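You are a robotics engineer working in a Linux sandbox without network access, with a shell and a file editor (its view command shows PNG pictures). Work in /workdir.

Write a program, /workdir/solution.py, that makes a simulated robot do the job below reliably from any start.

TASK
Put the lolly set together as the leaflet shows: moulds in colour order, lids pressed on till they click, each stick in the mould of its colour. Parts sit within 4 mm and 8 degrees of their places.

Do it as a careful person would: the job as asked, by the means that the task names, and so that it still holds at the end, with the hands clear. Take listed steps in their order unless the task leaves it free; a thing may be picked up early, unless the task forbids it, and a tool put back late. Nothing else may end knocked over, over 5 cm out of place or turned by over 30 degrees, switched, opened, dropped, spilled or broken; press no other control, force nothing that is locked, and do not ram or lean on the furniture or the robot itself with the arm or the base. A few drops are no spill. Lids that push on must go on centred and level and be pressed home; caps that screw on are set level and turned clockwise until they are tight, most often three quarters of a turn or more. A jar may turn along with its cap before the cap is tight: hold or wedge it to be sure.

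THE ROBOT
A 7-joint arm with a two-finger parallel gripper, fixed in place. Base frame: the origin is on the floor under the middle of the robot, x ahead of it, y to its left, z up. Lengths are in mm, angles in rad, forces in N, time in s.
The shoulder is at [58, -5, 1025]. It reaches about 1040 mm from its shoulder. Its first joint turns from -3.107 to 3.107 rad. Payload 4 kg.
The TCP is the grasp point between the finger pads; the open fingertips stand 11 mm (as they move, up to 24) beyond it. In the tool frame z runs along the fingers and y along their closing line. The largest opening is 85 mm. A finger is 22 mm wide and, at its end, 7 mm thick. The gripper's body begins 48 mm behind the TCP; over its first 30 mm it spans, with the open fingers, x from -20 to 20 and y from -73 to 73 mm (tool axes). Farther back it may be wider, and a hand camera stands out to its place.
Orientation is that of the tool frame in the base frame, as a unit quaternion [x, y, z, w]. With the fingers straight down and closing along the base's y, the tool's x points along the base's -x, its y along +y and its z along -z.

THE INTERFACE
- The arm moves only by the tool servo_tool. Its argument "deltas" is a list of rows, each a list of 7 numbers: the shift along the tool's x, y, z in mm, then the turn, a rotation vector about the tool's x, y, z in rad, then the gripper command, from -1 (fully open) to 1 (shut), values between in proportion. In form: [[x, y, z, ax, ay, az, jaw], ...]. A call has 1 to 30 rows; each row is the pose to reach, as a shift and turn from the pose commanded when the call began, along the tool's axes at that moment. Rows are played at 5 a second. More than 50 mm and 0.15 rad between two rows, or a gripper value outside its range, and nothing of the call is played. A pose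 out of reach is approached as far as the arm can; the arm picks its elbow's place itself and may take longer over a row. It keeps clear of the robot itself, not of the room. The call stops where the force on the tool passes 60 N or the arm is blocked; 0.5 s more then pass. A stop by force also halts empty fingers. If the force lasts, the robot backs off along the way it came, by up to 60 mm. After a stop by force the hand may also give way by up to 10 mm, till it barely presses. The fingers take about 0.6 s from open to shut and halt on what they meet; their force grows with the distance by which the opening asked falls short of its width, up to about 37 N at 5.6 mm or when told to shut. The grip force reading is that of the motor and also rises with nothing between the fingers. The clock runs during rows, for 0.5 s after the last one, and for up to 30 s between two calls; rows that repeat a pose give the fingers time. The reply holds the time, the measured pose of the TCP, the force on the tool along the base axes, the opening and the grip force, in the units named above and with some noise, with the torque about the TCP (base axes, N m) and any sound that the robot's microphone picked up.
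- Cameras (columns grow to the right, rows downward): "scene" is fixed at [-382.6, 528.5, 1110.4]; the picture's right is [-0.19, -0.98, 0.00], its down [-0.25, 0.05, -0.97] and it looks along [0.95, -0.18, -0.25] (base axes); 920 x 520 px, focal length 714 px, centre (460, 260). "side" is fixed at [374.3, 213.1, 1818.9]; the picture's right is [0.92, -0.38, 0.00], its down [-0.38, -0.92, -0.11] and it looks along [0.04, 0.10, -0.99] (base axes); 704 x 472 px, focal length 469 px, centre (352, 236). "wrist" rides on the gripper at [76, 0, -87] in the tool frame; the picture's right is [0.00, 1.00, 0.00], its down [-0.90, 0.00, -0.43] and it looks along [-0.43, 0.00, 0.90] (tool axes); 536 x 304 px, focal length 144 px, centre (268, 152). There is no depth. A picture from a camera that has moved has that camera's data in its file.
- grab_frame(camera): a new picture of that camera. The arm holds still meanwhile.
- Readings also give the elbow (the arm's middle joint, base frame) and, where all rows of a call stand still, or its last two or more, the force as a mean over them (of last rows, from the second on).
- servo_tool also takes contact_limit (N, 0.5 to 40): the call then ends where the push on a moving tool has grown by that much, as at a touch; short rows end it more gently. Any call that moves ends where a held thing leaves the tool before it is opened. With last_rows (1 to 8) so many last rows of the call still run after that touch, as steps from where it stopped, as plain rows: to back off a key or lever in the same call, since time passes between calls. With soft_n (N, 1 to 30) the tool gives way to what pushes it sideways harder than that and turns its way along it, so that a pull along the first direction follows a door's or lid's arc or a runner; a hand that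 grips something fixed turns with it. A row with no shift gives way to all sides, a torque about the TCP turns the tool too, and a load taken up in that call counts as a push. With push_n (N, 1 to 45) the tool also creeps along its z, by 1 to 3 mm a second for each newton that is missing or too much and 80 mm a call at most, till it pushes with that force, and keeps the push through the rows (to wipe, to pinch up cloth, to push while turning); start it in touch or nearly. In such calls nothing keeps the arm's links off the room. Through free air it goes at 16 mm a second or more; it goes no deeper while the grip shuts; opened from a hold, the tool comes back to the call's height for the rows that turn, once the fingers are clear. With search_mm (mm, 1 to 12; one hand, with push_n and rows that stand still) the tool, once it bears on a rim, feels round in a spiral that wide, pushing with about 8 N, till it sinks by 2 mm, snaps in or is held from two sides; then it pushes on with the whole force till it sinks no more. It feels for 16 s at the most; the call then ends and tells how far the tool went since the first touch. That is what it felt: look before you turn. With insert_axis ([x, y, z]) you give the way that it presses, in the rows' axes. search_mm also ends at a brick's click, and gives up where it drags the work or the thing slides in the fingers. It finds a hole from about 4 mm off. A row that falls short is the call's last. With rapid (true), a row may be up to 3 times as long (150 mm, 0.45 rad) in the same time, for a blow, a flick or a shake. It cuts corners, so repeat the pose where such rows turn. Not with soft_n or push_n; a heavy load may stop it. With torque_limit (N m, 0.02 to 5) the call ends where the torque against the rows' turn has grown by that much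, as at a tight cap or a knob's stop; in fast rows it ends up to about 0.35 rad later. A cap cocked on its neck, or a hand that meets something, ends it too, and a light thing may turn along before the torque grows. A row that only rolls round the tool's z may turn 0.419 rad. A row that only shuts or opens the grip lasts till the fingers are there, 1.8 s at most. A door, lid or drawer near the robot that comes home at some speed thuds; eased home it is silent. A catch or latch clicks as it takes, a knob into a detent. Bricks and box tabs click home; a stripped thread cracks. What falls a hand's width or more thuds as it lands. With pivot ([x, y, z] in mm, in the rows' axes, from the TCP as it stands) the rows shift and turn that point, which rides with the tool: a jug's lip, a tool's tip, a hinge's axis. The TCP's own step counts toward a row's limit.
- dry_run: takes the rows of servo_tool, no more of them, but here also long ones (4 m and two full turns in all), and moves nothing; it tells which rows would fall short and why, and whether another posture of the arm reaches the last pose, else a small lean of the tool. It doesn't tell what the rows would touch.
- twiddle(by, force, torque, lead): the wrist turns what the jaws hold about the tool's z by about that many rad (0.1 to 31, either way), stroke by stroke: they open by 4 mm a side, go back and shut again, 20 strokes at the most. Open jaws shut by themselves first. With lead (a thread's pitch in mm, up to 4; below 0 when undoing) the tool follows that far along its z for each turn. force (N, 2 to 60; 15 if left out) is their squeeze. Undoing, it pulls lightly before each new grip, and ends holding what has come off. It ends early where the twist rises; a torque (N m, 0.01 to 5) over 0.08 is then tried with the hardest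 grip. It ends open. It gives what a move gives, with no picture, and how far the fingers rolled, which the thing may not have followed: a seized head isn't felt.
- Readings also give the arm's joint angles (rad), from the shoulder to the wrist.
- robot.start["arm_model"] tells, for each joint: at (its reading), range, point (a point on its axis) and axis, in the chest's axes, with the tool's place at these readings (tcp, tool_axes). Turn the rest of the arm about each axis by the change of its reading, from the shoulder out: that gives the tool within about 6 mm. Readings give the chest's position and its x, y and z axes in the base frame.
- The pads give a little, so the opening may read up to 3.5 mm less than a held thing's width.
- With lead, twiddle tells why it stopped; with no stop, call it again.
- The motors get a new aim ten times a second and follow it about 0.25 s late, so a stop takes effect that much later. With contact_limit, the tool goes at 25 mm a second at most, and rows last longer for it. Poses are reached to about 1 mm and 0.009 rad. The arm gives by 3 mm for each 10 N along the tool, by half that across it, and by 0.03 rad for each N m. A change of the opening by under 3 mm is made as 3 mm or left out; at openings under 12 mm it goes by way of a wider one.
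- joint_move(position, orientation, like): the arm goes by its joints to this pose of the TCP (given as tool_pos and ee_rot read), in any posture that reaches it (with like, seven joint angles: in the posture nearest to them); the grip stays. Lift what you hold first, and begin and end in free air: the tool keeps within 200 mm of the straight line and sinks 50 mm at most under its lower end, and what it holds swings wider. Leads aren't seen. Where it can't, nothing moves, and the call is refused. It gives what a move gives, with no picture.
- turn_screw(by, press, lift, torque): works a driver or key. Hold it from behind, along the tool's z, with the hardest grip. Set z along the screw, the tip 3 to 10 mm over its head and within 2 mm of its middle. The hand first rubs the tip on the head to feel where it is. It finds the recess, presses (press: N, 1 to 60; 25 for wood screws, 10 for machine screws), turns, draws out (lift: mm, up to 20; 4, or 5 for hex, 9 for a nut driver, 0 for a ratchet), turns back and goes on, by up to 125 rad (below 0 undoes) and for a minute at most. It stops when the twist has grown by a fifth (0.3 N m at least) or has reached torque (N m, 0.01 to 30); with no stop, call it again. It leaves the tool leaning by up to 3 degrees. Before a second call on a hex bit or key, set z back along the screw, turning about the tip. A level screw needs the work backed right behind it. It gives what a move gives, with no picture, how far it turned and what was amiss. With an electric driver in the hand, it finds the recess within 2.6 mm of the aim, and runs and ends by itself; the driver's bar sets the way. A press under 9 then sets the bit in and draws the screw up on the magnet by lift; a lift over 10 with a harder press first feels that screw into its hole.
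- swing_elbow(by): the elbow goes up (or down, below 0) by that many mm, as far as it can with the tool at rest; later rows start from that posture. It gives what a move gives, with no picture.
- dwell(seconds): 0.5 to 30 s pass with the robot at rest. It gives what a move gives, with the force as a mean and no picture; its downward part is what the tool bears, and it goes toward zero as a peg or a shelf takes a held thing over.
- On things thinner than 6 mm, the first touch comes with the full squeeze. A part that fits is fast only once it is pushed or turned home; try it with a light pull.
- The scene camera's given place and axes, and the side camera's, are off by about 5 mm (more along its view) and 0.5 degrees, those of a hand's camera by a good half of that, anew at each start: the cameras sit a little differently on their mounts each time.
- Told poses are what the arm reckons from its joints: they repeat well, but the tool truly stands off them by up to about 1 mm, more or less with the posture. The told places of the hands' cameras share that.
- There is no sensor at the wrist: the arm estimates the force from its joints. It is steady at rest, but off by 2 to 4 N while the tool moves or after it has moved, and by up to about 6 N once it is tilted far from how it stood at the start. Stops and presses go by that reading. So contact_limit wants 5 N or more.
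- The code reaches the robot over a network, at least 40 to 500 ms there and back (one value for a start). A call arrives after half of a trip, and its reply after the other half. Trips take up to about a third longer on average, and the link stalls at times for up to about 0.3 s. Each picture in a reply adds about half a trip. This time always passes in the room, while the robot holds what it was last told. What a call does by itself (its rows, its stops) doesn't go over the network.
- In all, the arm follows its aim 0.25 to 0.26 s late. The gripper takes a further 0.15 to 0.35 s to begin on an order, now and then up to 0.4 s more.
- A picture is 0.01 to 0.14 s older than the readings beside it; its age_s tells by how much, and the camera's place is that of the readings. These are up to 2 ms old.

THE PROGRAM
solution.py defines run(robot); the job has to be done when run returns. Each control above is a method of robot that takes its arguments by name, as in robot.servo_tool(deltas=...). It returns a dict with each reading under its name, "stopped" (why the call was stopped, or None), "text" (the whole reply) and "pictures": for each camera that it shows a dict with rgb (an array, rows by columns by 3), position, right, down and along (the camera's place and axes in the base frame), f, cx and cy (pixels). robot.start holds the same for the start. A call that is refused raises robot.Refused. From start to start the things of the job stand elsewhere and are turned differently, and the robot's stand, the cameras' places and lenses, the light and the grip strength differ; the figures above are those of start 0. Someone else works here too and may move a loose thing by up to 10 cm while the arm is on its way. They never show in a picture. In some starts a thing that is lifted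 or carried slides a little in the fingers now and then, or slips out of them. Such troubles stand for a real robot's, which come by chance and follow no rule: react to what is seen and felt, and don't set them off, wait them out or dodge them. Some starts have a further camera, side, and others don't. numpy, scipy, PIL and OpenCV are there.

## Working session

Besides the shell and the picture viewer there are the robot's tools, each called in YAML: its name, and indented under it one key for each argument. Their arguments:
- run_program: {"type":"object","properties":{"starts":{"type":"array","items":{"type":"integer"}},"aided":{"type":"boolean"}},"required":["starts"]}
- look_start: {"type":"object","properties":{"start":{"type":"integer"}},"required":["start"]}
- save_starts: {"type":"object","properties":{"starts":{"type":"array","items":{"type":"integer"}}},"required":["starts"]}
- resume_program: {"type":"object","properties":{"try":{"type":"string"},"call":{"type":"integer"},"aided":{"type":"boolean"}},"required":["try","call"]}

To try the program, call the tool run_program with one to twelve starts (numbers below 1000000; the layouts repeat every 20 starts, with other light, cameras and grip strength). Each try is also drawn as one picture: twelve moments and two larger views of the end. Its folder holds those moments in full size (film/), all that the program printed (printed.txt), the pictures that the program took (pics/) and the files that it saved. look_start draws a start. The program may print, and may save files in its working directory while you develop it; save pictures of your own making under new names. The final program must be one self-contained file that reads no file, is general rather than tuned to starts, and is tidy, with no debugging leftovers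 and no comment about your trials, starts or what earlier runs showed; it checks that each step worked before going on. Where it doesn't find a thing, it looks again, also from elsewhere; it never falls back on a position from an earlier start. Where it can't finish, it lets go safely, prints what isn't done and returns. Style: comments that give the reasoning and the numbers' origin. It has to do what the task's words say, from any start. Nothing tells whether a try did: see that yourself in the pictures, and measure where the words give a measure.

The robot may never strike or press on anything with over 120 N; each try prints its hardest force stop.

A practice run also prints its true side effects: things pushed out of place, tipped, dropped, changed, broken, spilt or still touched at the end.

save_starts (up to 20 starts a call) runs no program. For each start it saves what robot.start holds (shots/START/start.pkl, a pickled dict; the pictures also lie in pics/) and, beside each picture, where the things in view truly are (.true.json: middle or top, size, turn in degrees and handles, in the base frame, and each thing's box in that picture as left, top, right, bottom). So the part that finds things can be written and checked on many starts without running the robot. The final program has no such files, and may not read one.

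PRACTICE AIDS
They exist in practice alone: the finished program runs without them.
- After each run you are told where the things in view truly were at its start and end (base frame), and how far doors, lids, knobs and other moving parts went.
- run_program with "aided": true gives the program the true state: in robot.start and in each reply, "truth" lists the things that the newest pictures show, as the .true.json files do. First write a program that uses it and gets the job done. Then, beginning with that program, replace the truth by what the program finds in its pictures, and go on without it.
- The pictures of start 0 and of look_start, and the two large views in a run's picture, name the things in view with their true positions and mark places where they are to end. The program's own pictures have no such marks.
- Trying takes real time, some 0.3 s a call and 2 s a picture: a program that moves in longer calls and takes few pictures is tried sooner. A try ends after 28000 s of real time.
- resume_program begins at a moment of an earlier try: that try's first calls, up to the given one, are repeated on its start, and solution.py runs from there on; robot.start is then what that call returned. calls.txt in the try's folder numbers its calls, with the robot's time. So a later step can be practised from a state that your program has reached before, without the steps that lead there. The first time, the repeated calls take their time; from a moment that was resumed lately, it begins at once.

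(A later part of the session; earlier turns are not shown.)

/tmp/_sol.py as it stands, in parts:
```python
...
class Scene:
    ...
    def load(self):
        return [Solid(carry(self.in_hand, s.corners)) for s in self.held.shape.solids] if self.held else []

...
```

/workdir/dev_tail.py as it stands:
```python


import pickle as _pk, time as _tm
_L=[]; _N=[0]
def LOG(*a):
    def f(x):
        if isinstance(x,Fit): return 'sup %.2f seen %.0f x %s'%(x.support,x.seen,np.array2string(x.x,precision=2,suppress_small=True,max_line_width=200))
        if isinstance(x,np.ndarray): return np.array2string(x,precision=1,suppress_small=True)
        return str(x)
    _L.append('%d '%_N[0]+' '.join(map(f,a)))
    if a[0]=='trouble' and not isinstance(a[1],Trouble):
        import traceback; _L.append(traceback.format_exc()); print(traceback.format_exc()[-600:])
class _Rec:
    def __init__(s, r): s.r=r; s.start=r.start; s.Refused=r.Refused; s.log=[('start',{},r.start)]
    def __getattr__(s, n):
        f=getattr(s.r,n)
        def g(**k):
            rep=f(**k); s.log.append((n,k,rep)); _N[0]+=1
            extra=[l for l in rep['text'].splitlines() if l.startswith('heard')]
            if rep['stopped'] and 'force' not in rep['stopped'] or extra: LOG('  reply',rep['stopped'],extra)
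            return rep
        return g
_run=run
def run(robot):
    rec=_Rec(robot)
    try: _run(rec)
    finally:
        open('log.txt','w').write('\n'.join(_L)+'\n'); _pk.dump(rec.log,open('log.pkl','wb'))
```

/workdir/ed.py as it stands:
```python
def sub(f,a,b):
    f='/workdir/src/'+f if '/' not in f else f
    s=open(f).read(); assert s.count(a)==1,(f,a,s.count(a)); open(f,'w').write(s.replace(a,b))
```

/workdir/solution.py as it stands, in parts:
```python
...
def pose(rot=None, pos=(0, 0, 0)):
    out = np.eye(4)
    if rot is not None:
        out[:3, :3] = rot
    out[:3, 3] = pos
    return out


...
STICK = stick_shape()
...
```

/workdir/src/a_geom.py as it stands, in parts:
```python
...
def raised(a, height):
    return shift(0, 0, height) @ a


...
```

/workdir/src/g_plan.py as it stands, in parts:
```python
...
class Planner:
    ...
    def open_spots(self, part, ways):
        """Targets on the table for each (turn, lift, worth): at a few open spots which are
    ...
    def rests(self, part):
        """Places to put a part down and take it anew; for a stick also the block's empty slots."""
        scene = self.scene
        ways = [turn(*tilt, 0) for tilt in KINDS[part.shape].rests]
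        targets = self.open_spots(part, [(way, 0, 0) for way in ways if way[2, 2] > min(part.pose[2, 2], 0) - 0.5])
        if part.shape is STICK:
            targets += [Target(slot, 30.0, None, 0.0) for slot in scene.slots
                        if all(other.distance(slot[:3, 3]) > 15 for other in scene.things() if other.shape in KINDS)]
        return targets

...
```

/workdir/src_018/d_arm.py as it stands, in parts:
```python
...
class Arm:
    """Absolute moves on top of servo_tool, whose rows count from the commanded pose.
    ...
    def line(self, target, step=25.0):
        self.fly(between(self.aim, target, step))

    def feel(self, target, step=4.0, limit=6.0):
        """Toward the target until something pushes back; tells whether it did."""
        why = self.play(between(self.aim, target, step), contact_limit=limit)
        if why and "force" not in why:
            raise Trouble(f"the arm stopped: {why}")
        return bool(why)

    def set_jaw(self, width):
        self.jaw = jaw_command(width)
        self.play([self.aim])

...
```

```bash
cd /workdir && cat src/h_job.py
```

```text
# ----------------------------------------------------------------------------
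# The job
# ----------------------------------------------------------------------------

# Where to try next when a part meets the rim of its place (mm; across and along the rack's holes).
DITHER = ((0, 0), (0, 0), (0.7, 0), (-0.7, 0), (0, 0.8), (0, -0.8), (1.3, 0), (-1.3, 0), (0, 0))


def sits(found, place):
    """The task allows 4 mm and 8 degrees; the pictures take up some of that."""
    turned = norm(rotvec(inverse(facing(place, found)) @ found))
    return norm((found - place)[:3, 3]) < 3.5 and turned < 0.12 and tilt_of(found) < 0.09


def any_of(steps):
    return next(filter(None, steps), None)


class Job:
    def __init__(self, robot):
        self.robot, self.arm = robot, Arm(robot)
        self.scene = Scene(robot, self.arm)
        self.planner = Planner(self.scene)
        self.grip, self.wish = None, None  # how the part in the hand is held, and where it is meant to go
        self.refusals = 0  # how many places would not take it
        self.above = {}  # by hole: a picture of the mould, taken while the hand was still empty
        self.surveys = 0
        self.searches = {shape: 0 for shape in KINDS}  # looks round for a part that could not be had
        self.fresh = False  # nothing has been touched since the last look round

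    def travel(self, tool):
        if self.arm.flipped():
            self.withdraw()
        self.arm.raise_elbow()
        self.arm.fly(self.planner.route(self.arm, tool, self.scene.load()))

    def ease_along(self, corners):
        """Slowly at first, where the fingers are still among other things."""
        legs = zip([self.arm.aim] + corners, corners)
        self.arm.fly([step for a, b in legs for step in between(a, b, 20 if b is corners[-1] else 12)])

    def open_to(self, width):
        """Sets the empty fingers up where they have room for it."""
        low = self.scene.table + OVERHEAD - self.arm.aim[2, 3]
        if low > 5:
            self.travel(self.scene.kin.within_reach(raised(self.arm.aim, low)))
        self.arm.set_jaw(width)

    def withdraw(self):
        """Straight up from wherever the hand is, and to the middle, high above everything."""
        arm, scene = self.arm, self.scene
        middle = scene.kin.stance(scene.kin.around(scene.bearing, 450, scene.table + 280), 0.3)

        def rise(height):
            arm.play(arm.path([arm.aim, scene.kin.within_reach(at_height(arm.aim, height))], [height] * 2))

        arm.play(between(arm.aim, backed_off(arm.aim, 20), 10))
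        rise(middle[2, 3])
        if not arm.flipped():
            with suppress(Trouble):
                return arm.fly_high(middle, middle[2, 3])
        # A move by the joints may sink by 50 mm.
        rise(middle[2, 3] + 60)
        arm.unflip(raised(middle, 60))

    def approach(self, part, tool, opening):
        """Goes above that pose of the tool, and finds the part anew from close by."""
        scene = self.scene
        self.open_to(opening)
        self.travel(backed_off(tool, CLEAR) if opening else raised(tool, 25))
        view, fresh, self.fresh = scene.look(), self.fresh, False
        if not fresh:
            scene.check(view, [part])
        fit = scene.confirm(part, [view], part.pose)
        if fit:
            part.pose = settled(fit.pose)
            turned = right_side_up(part.pose, [view], bodies(scene.things(part))) if part.shape is LID else part.pose
            if turned is not part.pose:
                self.planner.failed.append((part, tool))
                part.pose = turned
                raise Trouble("the lid lies the other way up")
        elif scene.gone(part, [view]):
            if fresh:  # it has not been moved since, so it never was there
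                self.planner.failed.append((part, tool))
                scene.ghosts.append(part.pose[:3, 3])
            scene.forget(part)
            raise Trouble(f"the {part.name} is not where it was")

    # --- taking a part

    def grasp(self, move):
        """Closes the fingers on the part; returns the pose that the tool was meant to have."""
        arm, part, grip = self.arm, move.part, move.grip
        self.approach(part, part.pose @ grip.hold, move.opening)
        tool = part.pose @ grip.hold
        try:
            arm.line(backed_off(tool, 28), 12)
            arm.feel(backed_off(tool, 20), 5, 7)
            if arm.feel(tool, 5, 7):
                arm.line(raised(arm.at, 1.5))
                if norm((arm.at - tool)[:3, 3]) > 5:
                    raise Trouble(f"the fingers met something above the {part.name}")
            # Asking for 9 mm less gives the full squeeze, and tells an empty hand by its width.
            arm.set_jaw(grip.width - 9)
            if abs(arm.width - grip.width) > 4:
                arm.set_jaw(move.opening)
                raise Trouble(f"the fingers missed the {part.name}")
        except Trouble:
            self.planner.failed.append((part, tool))
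            self.scene.forget(part)
            raise
        return tool

    def pick(self, move):
        arm, scene, part, grip = self.arm, self.scene, move.part, move.grip
        self.above = {move.target.index: self.view_from_above(move)}
        tool = self.grasp(move)
        # Closing has centred the part and squared it to the pads.
        off = (inverse(arm.at) @ tool)[:3, 3] * [1, 0, 1]
        scene.held, self.grip, self.wish = part, grip, move.target
        scene.in_hand = scene.as_taken = shift(*off) @ inverse(grip.hold)
        scene.swing = 0.04 if tilt_of(part.pose) > 0.01 else 0.02 if part.shape is STICK else 0.008
        self.refusals = 0
        self.ease_along(self.planner.way_out(part, arm.aim, hand_solids(grip.width) + scene.load()))
        scene.fit_in_hand(scene.look())

    def push(self, plan):
        """Shoves the part along with the side of the shut fingertips."""
        arm, scene, part = self.arm, self.scene, plan.part
        planned = part.pose
        self.approach(part, plan.start, 0)
        start, end = (shift(*(part.pose - planned)[:2, 3], 0) @ tool for tool in (plan.start, plan.end))
        self.planner.failed.append((part, start))  # if it has to be done again, then another way
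        arm.line(raised(start, 18), 10)
        if arm.feel(start, 3, 6) and (arm.at - start)[2, 3] > 3:
            raise Trouble(f"the fingertips met something behind the {part.name}")
        arm.feel(end, 5, 7)
        LOG('pushed', part.name, plan.stroke, (arm.at - end)[:3, 3], arm.force)
        part.pose = shift(*(plan.stroke + (arm.at - end)[:3, 3])[:2], 0) @ part.pose
        free = shift(*-3 * plan.stroke / norm(plan.stroke)) @ arm.at
        arm.fly(between(arm.aim, free) + between(free, raised(free, 25), 10))
        fit = scene.fit_near(part, [scene.look()], part.pose, (6, 1, 0.02, 0.3), (8, 6, 4, 3, 2, 1.5))
        LOG('after push', part.name, 1, fit)
        part.pose = settled(fit.pose) if fit.support > 0.55 else None
        if part.pose is None:
            raise Trouble(f"the {part.name} can't be seen where it was pushed")

    # --- putting it in its place

    def open_holes(self, part):
        """The holes at which the part could go home now."""
        below = {MOULD: None, LID: MOULD, STICK: LID}[part.shape]
        return [index for index in (range(5) if part.shape is LID else [part.label])
                if not self.scene.seated(part.shape, index) and (not below or self.scene.seated(below, index))]

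    def destination(self):
        """Where the held part can go, the way it really sits in the hand: to the wished
        target if possible, else to another hole, else to a rest, else just on to the table."""
        planner, part, wish = self.planner, self.scene.held, self.wish
        grip = Grip(part.shape, self.grip.axis, inverse(self.scene.in_hand))
        grip.width = self.grip.width
        goals = [goal for index in self.open_holes(part) for goal in planner.goals(part, index)]
        move = None
        if wish:
            wished = [wish] if wish.index is None else planner.goals(part, wish.index)
            move = planner.best([(part, None)], wished, grip) or planner.best([(part, None)], goals, grip)
        if not move and self.refusals < 2:
            move = planner.detour(part, goals, grip)
        move = move or planner.best([(part, None)], planner.tips(part, grip), grip)
        if not move:
            raise Trouble(f"there is no place for the {part.name}")
        return move

    def view_from_above(self, move):
        """For a lid, which has less than 1 mm of play: a picture with the camera straight
        over its mould, or nearly so. There an error in the height does not shift it."""
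        scene, target = self.scene, move.target
        if move.part.shape is not LID or target.index is None:
            return []
        hover = raised(target.pose @ move.grip.hold, target.entry + HOVER + 8)
        offset = np.r_[(target.pose - hover @ scene.mount)[:2, 3], 0]
        solids = hand_solids(round(self.arm.width)) + scene.load()
        for angle in (0, 0.6, -0.6, 1.2, -1.2):
            tool = shift(*carry(turn(0, 0, angle), offset)) @ hover
            if scene.kin.reaches(tool) and gap_to(self.planner.cloud(), tool, solids, 15.0) >= 14:
                self.travel(tool)
                return [scene.look()]
        return []

    def locate(self, target, views):
        """The target as these pictures show it: the rack's hole, the mould's rim or the lid's slot."""
        scene, shape = self.scene, self.scene.held.shape
        if target.index is None:
            return target.pose
        fit = scene.fit_rack(views[-1:], scene.rack.pose, (3, 2, 1.5))
        LOG('rack', '', len(views), fit)
        if fit.seen > 30 and fit.support < 0.3 and not self.fresh:
            raise Trouble("the rack has been moved")
        if fit.seen > 60 and fit.support > 0.3 and (shape is MOULD or norm(fit.x[:2]) > 3):
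            scene.move_rack(shift(0, 0, -fit.x[2]) @ fit.pose)
            views = views[-1:]
        place = scene.seat(shape, target.index)
        if shape is not MOULD:
            base = scene.seated(MOULD if shape is LID else LID, target.index)
            fit = scene.fit_near(base, views, base.pose, (1.5, 0.4, 0.015, 0.03), (3, 2, 1.5, 1.2))
            LOG('base', base.name, len(views), fit)
            if fit.support > 0.25:
                base.pose = fit.pose
            elif fit.seen > 20 and not self.fresh:
                raise Trouble(f"the {base.name} is not where it was")
            top = carry(base.pose, base.shape.hull.high * UP)
            place = flat_pose(*top[:2], place[2, 3], yaw_of(base.pose))
        return facing(place, target.pose)

    def insert(self):
        """Lowers the held part into its place. If it lands on the rim: up, look, try again."""
        arm, scene, part = self.arm, self.scene, self.scene.held
        for tries, dither in enumerate(DITHER):
            for _ in range(3):
                move = self.destination()
                self.wish = target = move.target
                views = self.above.pop(target.index, None) or self.view_from_above(move)
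                self.travel(raised(target.pose @ move.grip.hold, target.entry + HOVER))
                views.append(scene.look())
                if not scene.fit_in_hand(views[-1], doubtful=tries > 3):
                    break
            place = self.locate(target, views)
            if target.index is None and not self.fresh:
                scene.check(views[-1])
            self.fresh = False
            tool = place @ shift(*np.array(dither) * (1 if part.shape is LID else 2), 0) @ inverse(scene.in_hand)
            arm.line(raised(tool, target.entry + 6), 8)
            arm.feel(raised(tool, -1.5), 2.5 if part.shape is LID else 5, 6)
            left = (arm.at - tool)[2, 3]
            LOG('insert', part.name, dither, round(left, 1), arm.force, np.degrees(np.arccos(-tool[2, 2])).round())
            # A lid has to be on its mould; other parts sink the last bit by their own weight.
            if left < (3.5 if part.shape is LID and target.index is not None else max(15, target.entry / 2)):
                return move, place
            arm.line(raised(tool, target.entry + HOVER), 15)
        self.planner.failed.append((part, tool))
        self.wish, self.refusals = None, self.refusals + 1  # so it is put down and taken anew
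        raise Trouble(f"the {part.name} does not go in")

    def press(self, limits):
        """Presses down ever harder till the lid clicks, and takes the load off again."""
        arm, start = self.arm, self.arm.aim
        for limit in limits:
            if "snap" in arm.heard or (start - arm.at)[2, 3] > 9:
                break
            # The arm gives by about 0.8 mm for each newton.
            arm.feel(raised(start, -10 - limit), 2.5 if limit < 40 else 5, limit)
            LOG('press', limit, arm.force, (start - arm.at)[2, 3].round(1), arm.heard)
            arm.line(raised(start, (arm.at - start)[2, 3] + 0.5))
        return "snap" in arm.heard

    def press_with_fingertips(self, lid):
        """For a lid that is stiffer than the pads can hold, or that has dropped into its place."""
        arm, tool = self.arm, self.planner.presser(lid)
        if tool is None:
            raise Trouble("there is no room to press the lid")
        self.open_to(0)
        self.travel(raised(tool, 12))
        arm.heard = ""
        arm.feel(raised(tool, -4), 2.5, 6)
        lid.clicked = self.press((25, 40, 40))
        arm.line(raised(tool, 25), 12)

    def put(self):
        arm, scene, part = self.arm, self.scene, self.scene.held
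        arm.heard = ""
        move, place = self.insert()
        index = move.target.index
        if part.shape is LID and index is not None:
            part.clicked = self.press((14, 24))
        elif arm.force[2] > 3:
            arm.line(raised(arm.at, 0.3))
        arm.set_jaw(move.release)
        scene.held, part.pose = None, place
        self.ease_along([backed_off(arm.aim, distance) for distance in (20, CLEAR)])
        fit = scene.confirm(part, [scene.look()], place)
        if fit:
            part.pose = settled(fit.pose)
        if not part.clicked and not (fit and (index is None or sits(fit.pose, place))):
            raise Trouble(f"the {part.name} does not sit as it should")
        if index in self.open_holes(part):
            self.count_home(part, index)

    def straighten(self, move):
        """A leaning mould is taken by its lid, lifted off the rack's floor and stood upright."""
        arm, scene, lid = self.arm, self.scene, move.part
        self.planner.failed.append((lid, lid.pose @ move.grip.hold))  # so that this is not tried for ever
        self.grasp(move)
        seat = facing(move.target.pose, lid.pose)
        tool = seat @ move.grip.hold
        try:
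            arm.feel(raised(arm.aim, 3), 3, 8)
            arm.feel(raised(tool, 3), 3, 8)
            arm.feel(raised(tool, -1.5), 2.5, 6)
        finally:
            arm.set_jaw(move.release)
        scene.move_stack(lid, raised(seat, -1.3))
        self.ease_along([backed_off(arm.aim, distance) for distance in (20, CLEAR)])
        fit = scene.confirm(lid, [scene.look()], lid.pose)
        if not fit:
            raise Trouble("the mould that leaned does not stand as it should")
        scene.move_stack(lid, fit.pose)

    def count_home(self, part, index):
        part.pose[2, 3] = self.scene.seat(part.shape, index)[2, 3]
        if part.shape is LID:
            if not part.clicked:
                self.press_with_fingertips(part)
            part.pose[2, 3] -= 1.3  # the click's travel
        part.hole = index

    # --- the order of work

    def step_for(self, parts):
        """The next Move or Push for these parts of one kind, hole by hole; or None."""
        scene, planner = self.scene, self.planner
        astray = [part for part in parts if scene.over_rack(part.pose[:3, 3])]  # these are in the others' way
        for group, index in product((astray, parts), range(5)):
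            ready = [part for part in group if index in self.open_holes(part)]
            goals = planner.goals(ready[0], index) if ready else []
            if goals:
                move = (planner.best([(part, part.pose) for part in ready], goals)
                        or any_of(planner.detour(part, goals) for part in ready))
                if move:
                    # Free and firm grips score above 4.5. Sticks need not make way for one another.
                    cramped = move.score < 4.5 and move.part.shape is not STICK
                    return (cramped and planner.clearing(move.part, urgent=False)) or move
        return (any_of(planner.best([(part, part.pose)], planner.rests(part)) for part in astray)
                or any_of(planner.clearing(part, urgent=True) for part in parts)
                or any_of(planner.pushing(part) for part in parts if np.ptp(part.corners()[:, 2]) < 32))

    def next_step(self):
        """Moulds from red to blue, then lids, then sticks. A later step of the leaflet is
        begun early only if a part can't be had even after three more looks round."""
        scene = self.scene
        for lid in scene.lids:
            seat = scene.seat(LID, lid.hole) if lid.clicked and lid.hole is not None else None
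            if seat is not None and norm((lid.pose - seat)[:2, 3]) > 2.8:  # with the pictures' error, near the 4 allowed
                move = self.planner.best([(lid, lid.pose)], [Target(seat, 0.0, lid.hole, 0.0)])
                if move:
                    return move
        for parts in (scene.moulds, scene.lids, scene.sticks):
            for part in parts:  # a part that has slipped just above its place may be in it
                for index in self.open_holes(part) if part.hole is None and part.pose is not None else ():
                    if sits(part.pose, scene.seat(part.shape, index)):
                        self.count_home(part, index)
            waiting = [part for part in parts if part.hole is None and self.open_holes(part)]
            step = self.step_for([part for part in waiting if part.pose is not None])
            if step:
                return step
            if waiting and self.searches[waiting[0].shape] < 3:
                self.searches[waiting[0].shape] += 1
                raise Trouble(f"the {waiting[0].name} can't be {'found' if waiting[0].pose is None else 'taken'}")
        return None

    def look_round(self):
        """Gets clear of whatever was touched, and finds everything anew."""
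        arm, scene = self.arm, self.scene
        self.above = {}
        if scene.rim is None:
            scene.first_survey()
        else:
            self.feel_load()
            self.withdraw()
            if scene.held:
                scene.fit_in_hand(scene.look())
            else:
                arm.set_jaw(85)
            self.surveys += 1
            scene.survey((0, 0.17, -0.17)[self.surveys % 3])
        self.fresh = True

    def feel_load(self):
        """Fingers that have lost their part shut by 9 mm more."""
        arm, scene = self.arm, self.scene
        arm.take(self.robot.dwell(seconds=1.0))
        if scene.held and abs(arm.width - self.grip.width) > 5:
            print(f"The {scene.held.name} has slipped out of the fingers.")
            scene.slipped, scene.slip_spot, scene.ghosts = scene.held, arm.at[:3, 3], []
            scene.held.pose, scene.held = None, None

    def work(self):
        """Ends when a fresh look round leaves nothing to do."""
        unsure = True
        for _ in range(60):  # fifteen parts, and plenty of room for detours and mishaps
            try:
                if unsure:
                    self.look_round()
                    unsure = False
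                step = None if self.scene.held else self.next_step()
                if self.scene.held:
                    self.put()
                elif isinstance(step, Push):
                    self.push(step)
                elif step and step.part.hole is not None:
                    self.straighten(step)
                elif step:
                    self.pick(step)
                    self.put()
                elif self.fresh:
                    return
                else:
                    unsure = True
            except Exception as what:  # a Trouble, a refused call, or an odd picture that upset a fit
                print(f"Looking again: {what}.")
                LOG('trouble', what)
                unsure = True

    def let_go(self):
        """Sets down whatever is still held, and takes the hand clear."""
        arm, scene = self.arm, self.scene
        self.feel_load()
        if scene.held:
            self.wish = None
            try:
                self.put()
            except Trouble:
                if scene.held:  # down where it is, till it bears on something
                    arm.feel(raised(arm.aim, scene.table - arm.aim[2, 3]))
                    arm.set_jaw(self.grip.width + 10)
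        if scene.table is not None:
            self.withdraw()

    def report(self):
        left = [part.name for part in self.scene.parts() if part.hole is None]
        left += [f"click of the lid on the {COLOURS[lid.hole]} mould"
                 for lid in self.scene.lids if lid.hole is not None and not lid.clicked]
        print(f"Not done: {', '.join(left)}." if left else "The lolly set is put together.")


def run(robot):
    job = Job(robot)
    job.work()
    try:
        job.let_go()
    except (Trouble, robot.Refused) as what:
        print(f"The hand could not be taken clear: {what}.")
    job.report()
```

```bash
cd /workdir && cat ed.py t_plan.py && python - <<'E'
from ed import sub
sub('g_plan.py','''        targets = self.open_spots(part, [(way, 0, 0) for way in ways if way[2, 2] > min(part.pose[2, 2], 0) - 0.5])
''','''        if part.shape is not STICK:  # these gain nothing by being turned farther from upright
            ways = [way for way in ways if way[2, 2] > part.pose[2, 2] - 0.5]
        targets = self.open_spots(part, [(way, 0, 0) for way in ways])
''')
E
cat src/*.py dev_tail.py > solution.py; timeout 500 python t_plan.py 13
```

```text
def sub(f,a,b):
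    f='/workdir/src/'+f if '/' not in f else f
    s=open(f).read(); assert s.count(a)==1,(f,a,s.count(a)); open(f,'w').write(s.replace(a,b))
import sys,time,numpy as np,dev,pickle
S=dev.load()
class FakeRobot: pass
def scene(n):
    d=pickle.load(open(f'scenes/{n}.pkl','rb'))
    R=FakeRobot(); R.start={**pickle.load(open('shots/0/start.pkl','rb')),**d['start']}; J=S.Job(R); sc=J.scene
    for t,(n_,p) in zip([sc.rack]+sc.parts(),d['things']): t.pose=p
    sc.fixtures=[S.Thing(n_,getattr(S,n_.upper()),place=p) for n_,p in d['fixtures']]
    sc.slots,sc.table,sc.rim,sc.bearing=d['slots'],d['table'],d['rim'],d['bearing']
    return J
def lean(t): return np.degrees(np.arccos(-t[2,2]))
def play(J,steps=30):
    sc,P,arm=J.scene,J.planner,J.arm; out=''; worst=0; T0=time.process_time()
    arm.aim=sc.kin.stance(sc.kin.around(sc.bearing,450,1020),0.3)
    for _ in range(steps):
        t0=time.process_time()
        try: m=J.next_step()
        except S.Trouble as e: out+=f' <{e}>'; break
        worst=max(worst,time.process_time()-t0)
        if not m: break
        if time.process_time()-T0>250: out+=" <SLOW>"; break
        if isinstance(m,S.Push):
            out+=' PUSH%.0f(l%.0f g%.1f)'%(S.norm(m.stroke),lean(m.start),P.finger_room(m.part,m.start)); m.part.pose=S.shift(*m.stroke)@m.part.pose; continue
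        a=m.part.pose@m.grip.hold; b=m.target.pose@m.grip.hold; s=''; arm.width=m.opening; gap=P.room(a,m.grip,P.cloud(m.part))[0]
        try:
            P.route(arm,S.backed_off(a,45),[]); arm.aim=S.backed_off(a,45); arm.width=m.grip.width; sc.held=m.part
            P.route(arm,S.raised(b,m.target.entry+S.HOVER),[S.Solid(S.carry(S.inverse(m.grip.hold),q.corners)) for q in m.part.shape.solids])
        except S.Trouble: s='NOWAY'
        sc.held=None; m.part.pose=m.target.pose.copy(); arm.aim=S.backed_off(b,45); home=m.target.index in J.open_holes(m.part)
        if home: m.part.hole=m.target.index
        d=f"{m.part.name.split()[-1][0].upper()}{m.part.label if m.part.label<5 else ''}{'xy'[m.grip.axis]}{lean(a):.0f}>{lean(b):.0f}"
        if not home: out+=f" [{d} to {m.target.index} t{np.degrees(S.tilt_of(m.target.pose)):.0f} s{m.score:.1f} g{gap:.0f}{s}]"
        elif m.score<4.3 or s: out+=f" {d}(s{m.score:.1f} g{gap:.0f} a{m.grip.area:.0f}){s}"
        else: out+='.'
    return out+f' left {sum(p.hole is None for p in sc.parts())} worst {worst:.0f}s'
def one(n): return f'{n}:'+play(scene(n))
if __name__=='__main__':
    from multiprocessing import Pool
    for o in Pool(2).imap(one,[int(a) for a in sys.argv[1:]] or range(20)): print(o,flush=True)
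13:......... [S1x16>16 to 2 t0 s5.2 g8] [S3x9>9 to 0 t0 s5.5 g8] PUSH45(l24 g12.0) [Ly13>32 to None t0 s4.3 g8]...... left 0 worst 5s
```

```bash
cd /workdir && ls runs | tail -20; ls runs/020* | head -30; cat res.py
```

```text
018_start26
018_start27
018_start28
018_start30
018_start36
018_start37
019_start22
019_start23
019_start25
019_start26
019_start27
019_start28
019_start29
019_start30
020_start22
020_start30
020_start31
020_start32
020_start35
020_start38
runs/020_start22:
calls.txt
film
film.png
log.pkl
log.txt
pics
printed.txt
solution.py

runs/020_start30:
calls.txt
film
film.png
log.pkl
log.txt
pics
printed.txt
solution.py

runs/020_start31:
calls.txt
film
film.png
log.pkl
log.txt
pics
printed.txt
solution.py

"""res.py RUNPREFIX: short digest of each try's log"""
import sys,glob,re,pickle
for d in sorted(glob.glob(f'runs/{sys.argv[1]}*')):
    try: T=open(d+'/log.txt').read().splitlines()
    except OSError: continue
    ins=[l for l in T if ' insert ' in l]; bad=[l for l in ins if '(0, 0)' not in l or float(l.split(') ')[1].split()[0])>3.5]
    print(d[5:],'inserts',len(ins),'snaps',sum('snap' in l and 'reply' in l for l in T),'elbow',sum(' elbow ' in l for l in T),'presses',' '.join(l.split()[2] for l in T if l.split()[1:2]==['press']))
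    for l in T:
        if l in bad or re.search('trouble|unflip|pushed|thud|Error|left the',l): print('   ',l[:130])
```

```bash
cd /workdir && grep -E "press|snap|insert|lean|trouble|base|left the" runs/020_start38/log.txt | cut -c1-170; cat runs/020_start38/printed.txt | tail -60
```

```text
44 insert red mould (0, 0) -0.1 [-1.4  1.8  1.5] 0.0
60 insert orange mould (0, 0) 0.1 [0.6 1.7 5.5] 0.0
77 insert yellow mould (0, 0) 3.1 [0.6 3.8 1.6] 1.0
94 insert green mould (0, 0) -0.8 [-1.   1.1  3. ] 0.0
111 insert blue mould (0, 0) 0.2 [-0.8 -0.2  5.1] 0.0
129 base red mould 2 sup 0.59 seen 104 x [-0.53  0.41 -0.04 -0.   -0.   -0.01]
131 insert lid (0, 0) -0.0 [0.7 1.7 3.7] 0.0
132 press 14 [-0.3  0.6  2.6] -1.5 
134   reply stopped in row 8: the force on the tool changed by as much as was asked; the commanded pose now lies on the row's line, as far along as the tool got ['heard: 
134 press 24 [1.  1.7 1.8] 0.1 heard: snap
152 base orange mould 2 sup 0.54 seen 109 x [-0.42 -0.07  0.02 -0.   -0.   -0.  ]
154 insert lid (0, 0) 1.1 [0.4 1.7 6.3] 3.0
155 press 14 [0.2 1.2 4.4] -2.7 
157 press 24 [-0.8  1.   2.3] -2.4 
165   reply stopped in row 8: the force on the tool changed by as much as was asked; the commanded pose now lies on the row's line, as far along as the tool got ['heard: 
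165 press 25 [-0.7  1.3  3.7] 0.3 heard: snap
180 base yellow mould 2 sup 0.72 seen 109 x [ 0.07 -0.36 -0.11 -0.    0.   -0.01]
182 insert lid (0, 0) 1.2 [-0.1  1.7  5.3] 3.0
183   reply stopped in row 5: the force on the tool changed by as much as was asked; the commanded pose now lies on the row's line, as far along as the tool got ['heard: 
183 press 14 [0.  1.4 2.3] -1.9 heard: snap
201 base green mould 2 sup 0.60 seen 101 x [ 0.04  0.49  0.1  -0.    0.    0.01]
203 insert lid (0, 0) -0.2 [-0.9  1.2  1.9] 9.0
204 press 14 [0.3 2.8 2.5] 0.2 
206   reply stopped in row 7: the force on the tool changed by as much as was asked; the commanded pose now lies on the row's line, as far along as the tool got ['heard: 
206 press 24 [1.  1.8 0.8] 2.6 heard: snap
223 base blue mould 2 sup 0.67 seen 100 x [-0.33  0.39  0.13  0.    0.   -0.01]
225 insert lid (0, 0) 0.1 [-0.4  1.7  5.2] 8.0
226 press 14 [-0.2  1.7  4.4] -1.6 
228   reply stopped in row 7: the force on the tool changed by as much as was asked; the commanded pose now lies on the row's line, as far along as the tool got ['heard: 
228 press 24 [-0.7  1.2  1.2] -0.3 heard: snap
243 base lid 1 sup 0.93 seen 59 x [-0.12 -0.31 -0.01  0.   -0.    0.  ]
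245 insert red stick (0, 0) -1.2 [-0.5  2.   1.3] 0.0
260 base lid 1 sup 0.90 seen 46 x [-0.13  0.68  0.02  0.   -0.   -0.01]
262 insert orange stick (0, 0) 0.6 [1.7 0.9 2.6] 9.0
276 base lid 1 sup 0.82 seen 59 x [-0.25  0.02  0.03 -0.    0.    0.  ]
278 insert yellow stick (0, 0) -0.0 [-0.3  0.8  3.8] 0.0
293 base lid 1 sup 0.82 seen 53 x [ 0.31  0.02  0.03 -0.    0.   -0.  ]
295 insert green stick (0, 0) -0.6 [0.2 1.3 1.7] 4.0
309 base lid 1 sup 0.93 seen 60 x [-0.08 -0.05 -0.03  0.    0.   -0.  ]
311 insert blue stick (0, 0) -1.2 [0.1 1.1 3.3] 0.0
336 lean lid 0 [-0.7 -1.4 -1.1] 0.02 sup 0.74 seen 199 x [ 0.23 -0.7   0.2   0.02  0.01  0.  ]
336 lean lid 1 [ 0.8 -0.3  0.1] 0.0 sup 0.73 seen 190 x [ 0.19 -0.74  1.4   0.   -0.   -0.  ]
336 lean lid 2 [-0.9 -1.2 -1. ] 0.01 sup 0.73 seen 148 x [-0.42 -0.77  0.28 -0.01 -0.   -0.  ]
336 lean lid 3 [-0.9 -1.6 -0.9] 0.0 sup 0.81 seen 130 x [-0.64 -0.8   0.37  0.   -0.   -0.  ]
336 lean lid 4 [-0.1 -0.5 -1. ] 0.01 sup 0.75 seen 96 x [-1.11 -0.93  0.29 -0.01 -0.    0.01]
The lolly set is put together.
```

```bash
cd /workdir && python - <<'E'
import pickle,numpy as np
L=pickle.load(open('runs/020_start38/log.pkl','rb'))
for i in list(range(130,137))+list(range(152,169))+list(range(182,186))+list(range(260,266)):
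    n,k,r=L[i]
    print(i,n,{a:b for a,b in k.items() if a!='deltas'},len(k.get('deltas',[])),np.round(r.get('tool_pos',[0]),1),np.round(r.get('force',[0]),1),r.get('gripper_width'),r.get('stopped') and r['stopped'][:30],[l for l in r['text'].splitlines() if l.startswith('heard')])
print(L[165][2]['text'])
for i,(n,k,r) in enumerate(L):
    if 'truth' in r and i in (0,150,160,170,181,200,250,259,266,275,336):
        print(i,[(t.get('name'),t.get('middle') or t.get('top')) for t in r['truth'] if 'lid' in t.get('name','') or 'orange' in t.get('name','')])
E
```

```text
130 servo_tool {} 3 [461.9 334.5 867.8] [1.6 2.4 1.3] 53.0 None []
131 servo_tool {'contact_limit': 6} 6 [460.3 333.6 854.8] [0.7 1.7 3.7] 53.0 None []
132 servo_tool {'contact_limit': 14} 10 [460.4 334.1 854.8] [-0.3  0.6  2.6] 53.0 stopped in row 5: the force on []
133 servo_tool {} 2 [459.7 333.4 856.6] [0.  0.4 0.6] 53.0 None []
134 servo_tool {'contact_limit': 24} 15 [460.4 334.4 853.2] [1.  1.7 1.8] 53.0 stopped in row 8: the force on ['heard: snap']
135 servo_tool {} 2 [460.3 333.7 853.3] [0.6 2.  1. ] 53.0 None []
136 servo_tool {} 1 [460.3 333.7 853.3] [0.7 1.8 0.8] 71.1 None []
152 grab_frame {'camera': 'wrist'} 0 [0] [0] None None []
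153 servo_tool {} 3 [468.7 283.7 866.9] [1.1 1.8 1.9] 52.7 None []
154 servo_tool {'contact_limit': 6} 6 [469.4 284.1 855.1] [0.4 1.7 6.3] 52.7 None []
155 servo_tool {'contact_limit': 14} 10 [469.4 284.4 855.2] [0.2 1.2 4.4] 52.7 stopped in row 5: the force on []
156 servo_tool {} 2 [469.1 283.3 857.5] [-0.1  0.9  0.7] 52.7 None []
157 servo_tool {'contact_limit': 24} 16 [470.2 284.6 854.9] [-0.8  1.   2.3] 52.7 stopped in row 9: the force on []
158 servo_tool {} 2 [469.  283.9 855.1] [0.6 2.1 0.2] 52.7 None []
159 servo_tool {} 1 [469.  284.  853.9] [0.4 1.2 0.8] 71.1 None []
160 servo_tool {} 5 [469.  284.  899.8] [ 0.7 -0.3 -0.2] 71.7 None []
161 grab_frame {'camera': 'wrist'} 0 [0] [0] None None []
162 servo_tool {} 1 [468.9 283.9 899.4] [ 0.6 -0.3 -0.1] 0.0 None []
163 servo_tool {} 10 [469.6 281.8 881.6] [0.2 1.5 0.4] 0.0 None []
164 servo_tool {'contact_limit': 6} 7 [469.7 282.5 871.3] [0.1 2.6 3.7] 0.0 stopped in row 6: the force on []
165 servo_tool {'contact_limit': 25} 14 [470.2 283.1 870.9] [-0.7  1.3  3.7] 0.0 stopped in row 8: the force on ['heard: snap']
166 servo_tool {} 2 [469.9 282.2 871.5] [0.2 2.  1.4] 0.0 None []
167 servo_tool {} 3 [469.7 282.3 894.8] [-0.5  0.4  0.6] 0.0 None []
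168 servo_tool {} 9 [489.3 156.3 884.2] [0.4 2.6 1.7] 0.0 None []
182 servo_tool {'contact_limit': 6} 6 [477.9 232.4 854.5] [-0.1  1.7  5.3] 52.7 None []
183 servo_tool {'contact_limit': 14} 10 [477.  232.8 853.7] [0.  1.4 2.3] 52.7 stopped in row 5: the force on ['heard: snap']
184 servo_tool {} 2 [477.  232.7 856.4] [1.3 1.9 0.6] 52.7 None []
185 servo_tool {} 1 [477.1 232.7 856.6] [1.6 1.5 1.3] 71.1 None []
260 grab_frame {'camera': 'wrist'} 0 [0] [0] None None []
261 servo_tool {} 3 [467.3 282.3 953.1] [0.1 2.3 0.9] 11.9 None []
262 servo_tool {'contact_limit': 6} 14 [467.  282.  887.6] [1.7 0.9 2.6] 11.9 stopped in row 14: the force o []
263 servo_tool {} 1 [467.1 282.2 887.6] [1.1 1.6 1.4] 28.9 None []
264 servo_tool {} 5 [466.9 282.2 932.6] [ 0.   3.  -0.8] 28.9 None []
265 grab_frame {'camera': 'wrist'} 0 [0] [0] None None []
t: 333.4
tool_pos: [470.2, 283.1, 870.9]
ee_rot: [0.923, 0.385, 0.0, -0.001]
force: [-0.7, 1.3, 3.7]
torque: [-0.37, -0.03, 0.11]
gripper_width: 0.0
gripper_force: 19.3
joint angles: [0.501, 0.63, -0.159, 1.58, 0.113, 0.939, 0.094]
elbow: [280.1, 114.0, 1365.1]
joints allow a turn about the tool's z of: [4.014, -3.665]
chest position: [-0.1, 0.2, 1024.8]
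chest axes: [[1.0, 0.0, 0.0001], [0.0, 1.0, 0.0], [-0.0001, 0.0, 1.0]]
heard: snap
stopped in row 8: the force on the tool changed by as much as was asked; the commanded pose now lies on the row's line, as far along as the tool got
0 [('orange lolly mould', None), ('orange lolly stick', None), ('drip lid', None), ('drip lid', None), ('drip lid', None), ('drip lid', None), ('drip lid', None)]
150 [('orange lolly mould', None), ('orange lolly stick', None), ('drip lid', None), ('drip lid', None), ('drip lid', None), ('drip lid', None), ('drip lid', None)]
160 [('orange lolly mould', None), ('orange lolly stick', None), ('drip lid', None), ('drip lid', None), ('drip lid', None), ('drip lid', None), ('drip lid', None)]
170 [('orange lolly mould', None), ('orange lolly stick', None), ('drip lid', None), ('drip lid', None), ('drip lid', None), ('drip lid', None), ('drip lid', None)]
181 [('orange lolly mould', None), ('orange lolly stick', None), ('drip lid', None), ('drip lid', None), ('drip lid', None), ('drip lid', None), ('drip lid', None)]
200 [('orange lolly mould', None), ('orange lolly stick', None), ('drip lid', None), ('drip lid', None), ('drip lid', None), ('drip lid', None), ('drip lid', None)]
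250 [('orange lolly mould', None), ('orange lolly stick', None), ('drip lid', None), ('drip lid', None), ('drip lid', None), ('drip lid', None), ('drip lid', None)]
259 [('orange lolly mould', None), ('orange lolly stick', None), ('drip lid', None), ('drip lid', None), ('drip lid', None), ('drip lid', None), ('drip lid', None)]
266 [('orange lolly mould', None), ('orange lolly stick', None), ('drip lid', None), ('drip lid', None), ('drip lid', None), ('drip lid', None), ('drip lid', None)]
275 [('orange lolly mould', None), ('orange lolly stick', None), ('drip lid', None), ('drip lid', None), ('drip lid', None), ('drip lid', None), ('drip lid', None)]
336 [('orange lolly mould', None), ('orange lolly stick', None), ('drip lid', None), ('drip lid', None), ('drip lid', None), ('drip lid', None), ('drip lid', None)]
```

```bash
cd /workdir && python - <<'E'
import pickle,numpy as np
L=pickle.load(open('runs/020_start38/log.pkl','rb'))
print(L[161][2]['truth'][:2])
for i,(n,k,r) in enumerate(L):
    if n=='grab_frame' and i>120:
        out=[]
        for t in r['truth']:
            p=[v for kk,v in t.items() if kk in('center','centre','position','pos','middle_mm','at')]
            if p and ('lid' in t['name'] or 'orange' in t['name']) and abs(p[0][0]-469)<12 and abs(p[0][1]-283)<12: out.append((t['name'][:14],p[0]))
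        print(i,out)
E
```

```text
[{'name': 'lolly rack', 'centre': [478.0, 231.0, 773.0], 'size': [270.0, 80.0, 66.0], 'yaw': -80.0, 'tilt': 0, 'foot_top_z': [740.0, 806.0]}, {'name': 'red lolly mould', 'centre': [460.0, 332.0, 796.0], 'size': [24.0, 48.0, 90.0], 'yaw': 99.0, 'tilt': 0, 'foot_top_z': [751.0, 841.0]}]
126 [('orange lolly m', [469.0, 283.0, 796.0])]
129 [('orange lolly m', [469.0, 283.0, 796.0])]
138 [('orange lolly m', [469.0, 283.0, 796.0])]
140 [('orange lolly m', [469.0, 283.0, 796.0])]
143 [('orange lolly m', [469.0, 283.0, 796.0])]
149 [('orange lolly m', [469.0, 283.0, 796.0])]
152 [('orange lolly m', [469.0, 283.0, 796.0]), ('drip lid', [469.0, 282.0, 862.0])]
161 [('orange lolly m', [469.0, 282.0, 796.0]), ('drip lid', [470.0, 282.0, 840.0])]
169 [('orange lolly m', [470.0, 282.0, 796.0]), ('drip lid', [470.0, 282.0, 840.0])]
172 [('orange lolly m', [470.0, 282.0, 796.0]), ('drip lid', [470.0, 282.0, 840.0])]
178 [('orange lolly m', [470.0, 282.0, 796.0]), ('drip lid', [470.0, 282.0, 840.0])]
180 [('orange lolly m', [470.0, 282.0, 796.0]), ('drip lid', [470.0, 282.0, 840.0])]
187 [('orange lolly m', [470.0, 282.0, 796.0]), ('drip lid', [470.0, 282.0, 840.0])]
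189 [('orange lolly m', [470.0, 282.0, 796.0]), ('drip lid', [470.0, 282.0, 840.0])]
193 [('orange lolly m', [470.0, 282.0, 796.0]), ('drip lid', [470.0, 282.0, 840.0])]
199 [('orange lolly m', [470.0, 282.0, 796.0]), ('drip lid', [470.0, 282.0, 840.0])]
201 [('orange lolly m', [470.0, 282.0, 796.0]), ('drip lid', [470.0, 282.0, 840.0])]
210 [('orange lolly m', [470.0, 282.0, 796.0]), ('drip lid', [470.0, 282.0, 840.0])]
212 [('orange lolly m', [470.0, 282.0, 796.0]), ('drip lid', [470.0, 282.0, 840.0])]
215 [('orange lolly m', [470.0, 282.0, 796.0]), ('drip lid', [470.0, 282.0, 840.0])]
221 [('orange lolly m', [470.0, 282.0, 796.0]), ('drip lid', [470.0, 282.0, 840.0])]
223 [('orange lolly m', [470.0, 282.0, 796.0]), ('drip lid', [470.0, 282.0, 840.0])]
232 [('orange lolly m', [470.0, 282.0, 796.0]), ('drip lid', [470.0, 282.0, 840.0])]
235 [('orange lolly m', [470.0, 282.0, 796.0]), ('drip lid', [470.0, 282.0, 840.0])]
241 [('orange lolly m', [470.0, 282.0, 796.0]), ('drip lid', [470.0, 282.0, 840.0])]
243 [('orange lolly m', [470.0, 282.0, 796.0]), ('drip lid', [470.0, 282.0, 840.0])]
248 [('orange lolly m', [470.0, 282.0, 796.0]), ('drip lid', [470.0, 282.0, 840.0])]
251 [('orange lolly m', [470.0, 282.0, 796.0]), ('drip lid', [470.0, 282.0, 840.0])]
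257 [('orange lolly m', [470.0, 282.0, 796.0]), ('drip lid', [470.0, 282.0, 840.0])]
260 [('orange lolly m', [470.0, 282.0, 796.0]), ('orange lolly s', [469.0, 283.0, 913.0]), ('drip lid', [470.0, 282.0, 840.0])]
265 [('orange lolly m', [470.0, 282.0, 796.0]), ('orange lolly s', [470.0, 282.0, 840.0]), ('drip lid', [470.0, 282.0, 840.0])]
268 [('orange lolly m', [470.0, 282.0, 796.0]), ('orange lolly s', [470.0, 282.0, 840.0]), ('drip lid', [470.0, 282.0, 840.0])]
274 [('orange lolly m', [470.0, 282.0, 796.0]), ('orange lolly s', [470.0, 282.0, 840.0]), ('drip lid', [470.0, 282.0, 840.0])]
276 [('orange lolly m', [470.0, 282.0, 796.0]), ('orange lolly s', [470.0, 282.0, 840.0]), ('drip lid', [470.0, 282.0, 840.0])]
282 [('orange lolly m', [470.0, 282.0, 796.0]), ('orange lolly s', [470.0, 282.0, 840.0]), ('drip lid', [470.0, 282.0, 840.0])]
285 [('orange lolly m', [470.0, 282.0, 796.0]), ('orange lolly s', [470.0, 282.0, 840.0]), ('drip lid', [470.0, 282.0, 840.0])]
291 [('orange lolly m', [470.0, 282.0, 796.0]), ('orange lolly s', [470.0, 282.0, 840.0]), ('drip lid', [470.0, 282.0, 840.0])]
293 [('orange lolly m', [470.0, 282.0, 796.0]), ('orange lolly s', [470.0, 282.0, 840.0]), ('drip lid', [470.0, 282.0, 840.0])]
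298 [('orange lolly m', [470.0, 282.0, 796.0]), ('orange lolly s', [470.0, 282.0, 840.0]), ('drip lid', [470.0, 282.0, 840.0])]
301 [('orange lolly m', [470.0, 282.0, 796.0]), ('orange lolly s', [470.0, 282.0, 840.0]), ('drip lid', [470.0, 282.0, 840.0])]
307 [('orange lolly m', [470.0, 282.0, 796.0]), ('orange lolly s', [470.0, 282.0, 840.0]), ('drip lid', [470.0, 282.0, 840.0])]
309 [('orange lolly m', [470.0, 282.0, 796.0]), ('orange lolly s', [470.0, 282.0, 840.0]), ('drip lid', [470.0, 282.0, 840.0])]
315 [('orange lolly m', [470.0, 282.0, 796.0]), ('orange lolly s', [470.0, 282.0, 840.0]), ('drip lid', [470.0, 282.0, 840.0])]
322 [('orange lolly m', [470.0, 282.0, 796.0]), ('orange lolly s', [470.0, 282.0, 840.0]), ('drip lid', [470.0, 282.0, 840.0])]
324 [('orange lolly m', [470.0, 282.0, 796.0]), ('orange lolly s', [470.0, 282.0, 840.0]), ('drip lid', [470.0, 282.0, 840.0])]
326 [('orange lolly m', [470.0, 282.0, 796.0]), ('orange lolly s', [470.0, 282.0, 840.0]), ('drip lid', [470.0, 282.0, 840.0])]
328 [('orange lolly m', [470.0, 282.0, 796.0]), ('orange lolly s', [470.0, 282.0, 840.0]), ('drip lid', [470.0, 282.0, 840.0])]
330 [('orange lolly m', [470.0, 282.0, 796.0]), ('orange lolly s', [470.0, 282.0, 840.0]), ('drip lid', [470.0, 282.0, 840.0])]
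332 [('orange lolly m', [470.0, 282.0, 796.0]), ('orange lolly s', [470.0, 282.0, 840.0]), ('drip lid', [470.0, 282.0, 840.0])]
334 [('orange lolly m', [470.0, 282.0, 796.0]), ('orange lolly s', [470.0, 282.0, 840.0]), ('drip lid', [470.0, 282.0, 840.0])]
336 [('orange lolly m', [470.0, 282.0, 796.0]), ('orange lolly s', [470.0, 282.0, 840.0]), ('drip lid', [470.0, 282.0, 840.0])]
```

```bash
cd /workdir && cat > t_click.py <<'E'
import pickle,numpy as np,glob,sys
for d in sorted(glob.glob('runs/0[12]*')):
    try: L=pickle.load(open(d+'/log.pkl','rb'))
    except Exception: continue
    out=[]
    for i,(n,k,r) in enumerate(L):
        if n=='servo_tool' and 'heard: snap' in r['text']:
            p=np.array(r['tool_pos'])
            def lidz(rng):
                for j in rng:
                    if L[j][0]=='grab_frame' and 'truth' in L[j][2]:
                        c=[t for t in L[j][2]['truth'] if 'lid' in t['name'] and np.hypot(t['centre'][0]-p[0],t['centre'][1]-p[1])<22 and t['centre'][2]>800]
                        if c: return c[0]['centre'][2],c[0]['foot_top_z'],c[0]['tilt']
            a=lidz(range(i,len(L))); e=lidz(range(len(L)-1,i,-1))
            tip=r['gripper_width']<5
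            if a and (tip or a[0]!=839 or e[0]!=839): out.append(f"{'TIP' if tip else 'pad'}{k.get('contact_limit')}:{a} end {e[0]}")
    if out: print(d[5:],out)
E
timeout 550 python t_click.py
```

```text
014_start17 ['TIP25:(839.0, [832.0, 846.0], 0) end 839.0', 'TIP25:(839.0, [832.0, 846.0], 0) end 839.0']
015_start0 ['TIP25:(839.0, [832.0, 846.0], 0) end 839.0']
017_start4 ['TIP25:(839.0, [832.0, 846.0], 0) end 839.0']
018_start20 ['TIP40:(839.0, [832.0, 846.0], 0) end 839.0']
018_start28 ['pad14:(839.0, [832.0, 846.0], 0) end 838.0', 'pad14:(839.0, [832.0, 846.0], 0) end 838.0']
019_start29 ['TIP25:(839.0, [832.0, 846.0], 0) end 839.0']
019_start30 ['pad14:(839.0, [832.0, 846.0], 0) end 838.0', 'TIP25:(839.0, [832.0, 846.0], 0) end 839.0']
020_start32 ['TIP25:(839.0, [832.0, 846.0], 0) end 839.0', 'TIP25:(839.0, [832.0, 846.0], 0) end 839.0']
020_start35 ['TIP25:(839.0, [832.0, 846.0], 0) end 839.0']
020_start38 ['TIP25:(840.0, [833.0, 847.0], 0) end 840.0']
```

```bash
cd /workdir && python - <<'E'
import pickle,numpy as np
L=pickle.load(open('runs/020_start38/log.pkl','rb'))
print(L[159][2]['tool_pos'],L[159][2]['ee_rot'],L[167][2]['ee_rot'])
st={k:v for k,v in L[0][2].items() if k in('arm_model','chest position')}
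src=open('src/a_geom.py').read()+open('src/b_shapes.py').read()+open('src/d_arm.py').read()
src+=f'''
from numpy import array
def LOG(*a): pass
def run(robot):
    robot.start.update({st!r})
    arm=Arm(robot)
    def show(tag):
        r=robot.grab_frame(camera="wrist")
        print(tag,arm.at[:3,3],arm.heard,[(t['name'][:9],t['centre']) for t in r['truth'] if abs(t['centre'][0]-470)<9 and abs(t['centre'][1]-282)<9])
    show('start')
    arm.set_jaw(71)
    tool=pose(Rotation.from_quat({list(L[159][2]['ee_rot'])}).as_matrix(),{list(L[159][2]['tool_pos'])})
    arm.line(raised(tool,45)); arm.line(tool,8); arm.set_jaw(44)
    arm.line(raised(tool,15),5); show('lifted')
    arm.feel(raised(tool,-1.5),2.5,6); arm.set_jaw(71); arm.line(raised(tool,45),10); show('down')
'''
open('solution.py','w').write(src)
E
grep -n "" runs/020_start38/calls.txt | sed -n 164,170p
```

```text
[469.0, 284.0, 853.9] [0.645, 0.764, -0.014, 0.017] [0.923, 0.385, 0.0, -0.001]
164:164 331.1 s servo_tool
165:165 333.4 s servo_tool
166:166 334.7 s servo_tool
167:167 336.1 s servo_tool
168:168 338.8 s servo_tool
169:169 339.1 s grab_frame
170:170 340.9 s servo_tool
```

resume_program:
  try: "020_start38"
  call: 167
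  aided: true

```text
start 38: the program ran to its end; ended at 353 s after 11 calls; force stops 0; side effects: none; picture: runs/021_start38/film.png
truly, at the start (base frame, mm): lolly rack middle [478.0, 231.0, 773.0], turned -80.0 degrees; red lolly mould middle [133.0, 505.0, 785.0], turned 139.0 degrees; red lolly stick middle [679.0, 91.0, 800.0], turned -44.0 degrees; orange lolly mould middle [143.0, 389.0, 793.0], turned -166.0 degrees; orange lolly stick middle [780.0, -8.0, 800.0], turned -44.0 degrees; yellow lolly mould middle [410.0, 418.0, 793.0], turned 111.0 degrees; yellow lolly stick middle [646.0, 124.0, 800.0], turned -44.0 degrees; green lolly mould middle [249.0, 349.0, 793.0], turned 172.0 degrees; green lolly stick middle [747.0, 24.0, 800.0], turned -44.0 degrees; blue lolly mould middle [320.0, 474.0, 793.0], turned 91.0 degrees; blue lolly stick middle [713.0, 58.0, 800.0], turned -44.0 degrees; drip lid middle [485.0, -7.0, 753.0], turned -109.0 degrees; drip lid middle [603.0, 12.0, 755.0], turned -44.0 degrees; drip lid middle [586.0, -82.0, 755.0], turned -10.0 degrees; drip lid middle [705.0, -17.0, 755.0], turned -148.0 degrees; drip lid middle [694.0, -134.0, 755.0], turned 2.0 degrees
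truly, at the end (base frame, mm): lolly rack middle [478.0, 231.0, 773.0], turned -80.0 degrees; red lolly mould middle [460.0, 332.0, 796.0], turned 99.0 degrees; red lolly stick middle [679.0, 91.0, 800.0], turned -44.0 degrees; orange lolly mould middle [469.0, 282.0, 796.0], turned -81.0 degrees; orange lolly stick middle [780.0, -8.0, 800.0], turned -44.0 degrees; yellow lolly mould middle [477.0, 231.0, 796.0], turned 100.0 degrees; yellow lolly stick middle [646.0, 124.0, 800.0], turned -44.0 degrees; green lolly mould middle [486.0, 180.0, 796.0], turned -81.0 degrees; green lolly stick middle [747.0, 24.0, 800.0], turned -44.0 degrees; blue lolly mould middle [495.0, 128.0, 796.0], turned 99.0 degrees; blue lolly stick middle [713.0, 58.0, 800.0], turned -44.0 degrees; drip lid middle [485.0, -7.0, 753.0], turned -109.0 degrees; drip lid middle [603.0, 12.0, 755.0], turned -44.0 degrees; drip lid middle [460.0, 332.0, 839.0], turned 99.0 degrees; drip lid middle [705.0, -17.0, 755.0], turned -148.0 degrees; drip lid middle [470.0, 282.0, 840.0], turned 100.0 degrees
start [470.1 282.1 894.7]  [('orange lo', [470.0, 282.0, 796.0]), ('drip lid', [470.0, 282.0, 840.0])]
lifted [469.1 283.8 869.6]  [('orange lo', [469.0, 281.0, 811.0]), ('drip lid', [469.0, 282.0, 856.0])]
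down [469.1 284.  899.1]  [('orange lo', [469.0, 282.0, 796.0]), ('drip lid', [470.0, 282.0, 840.0])]
```

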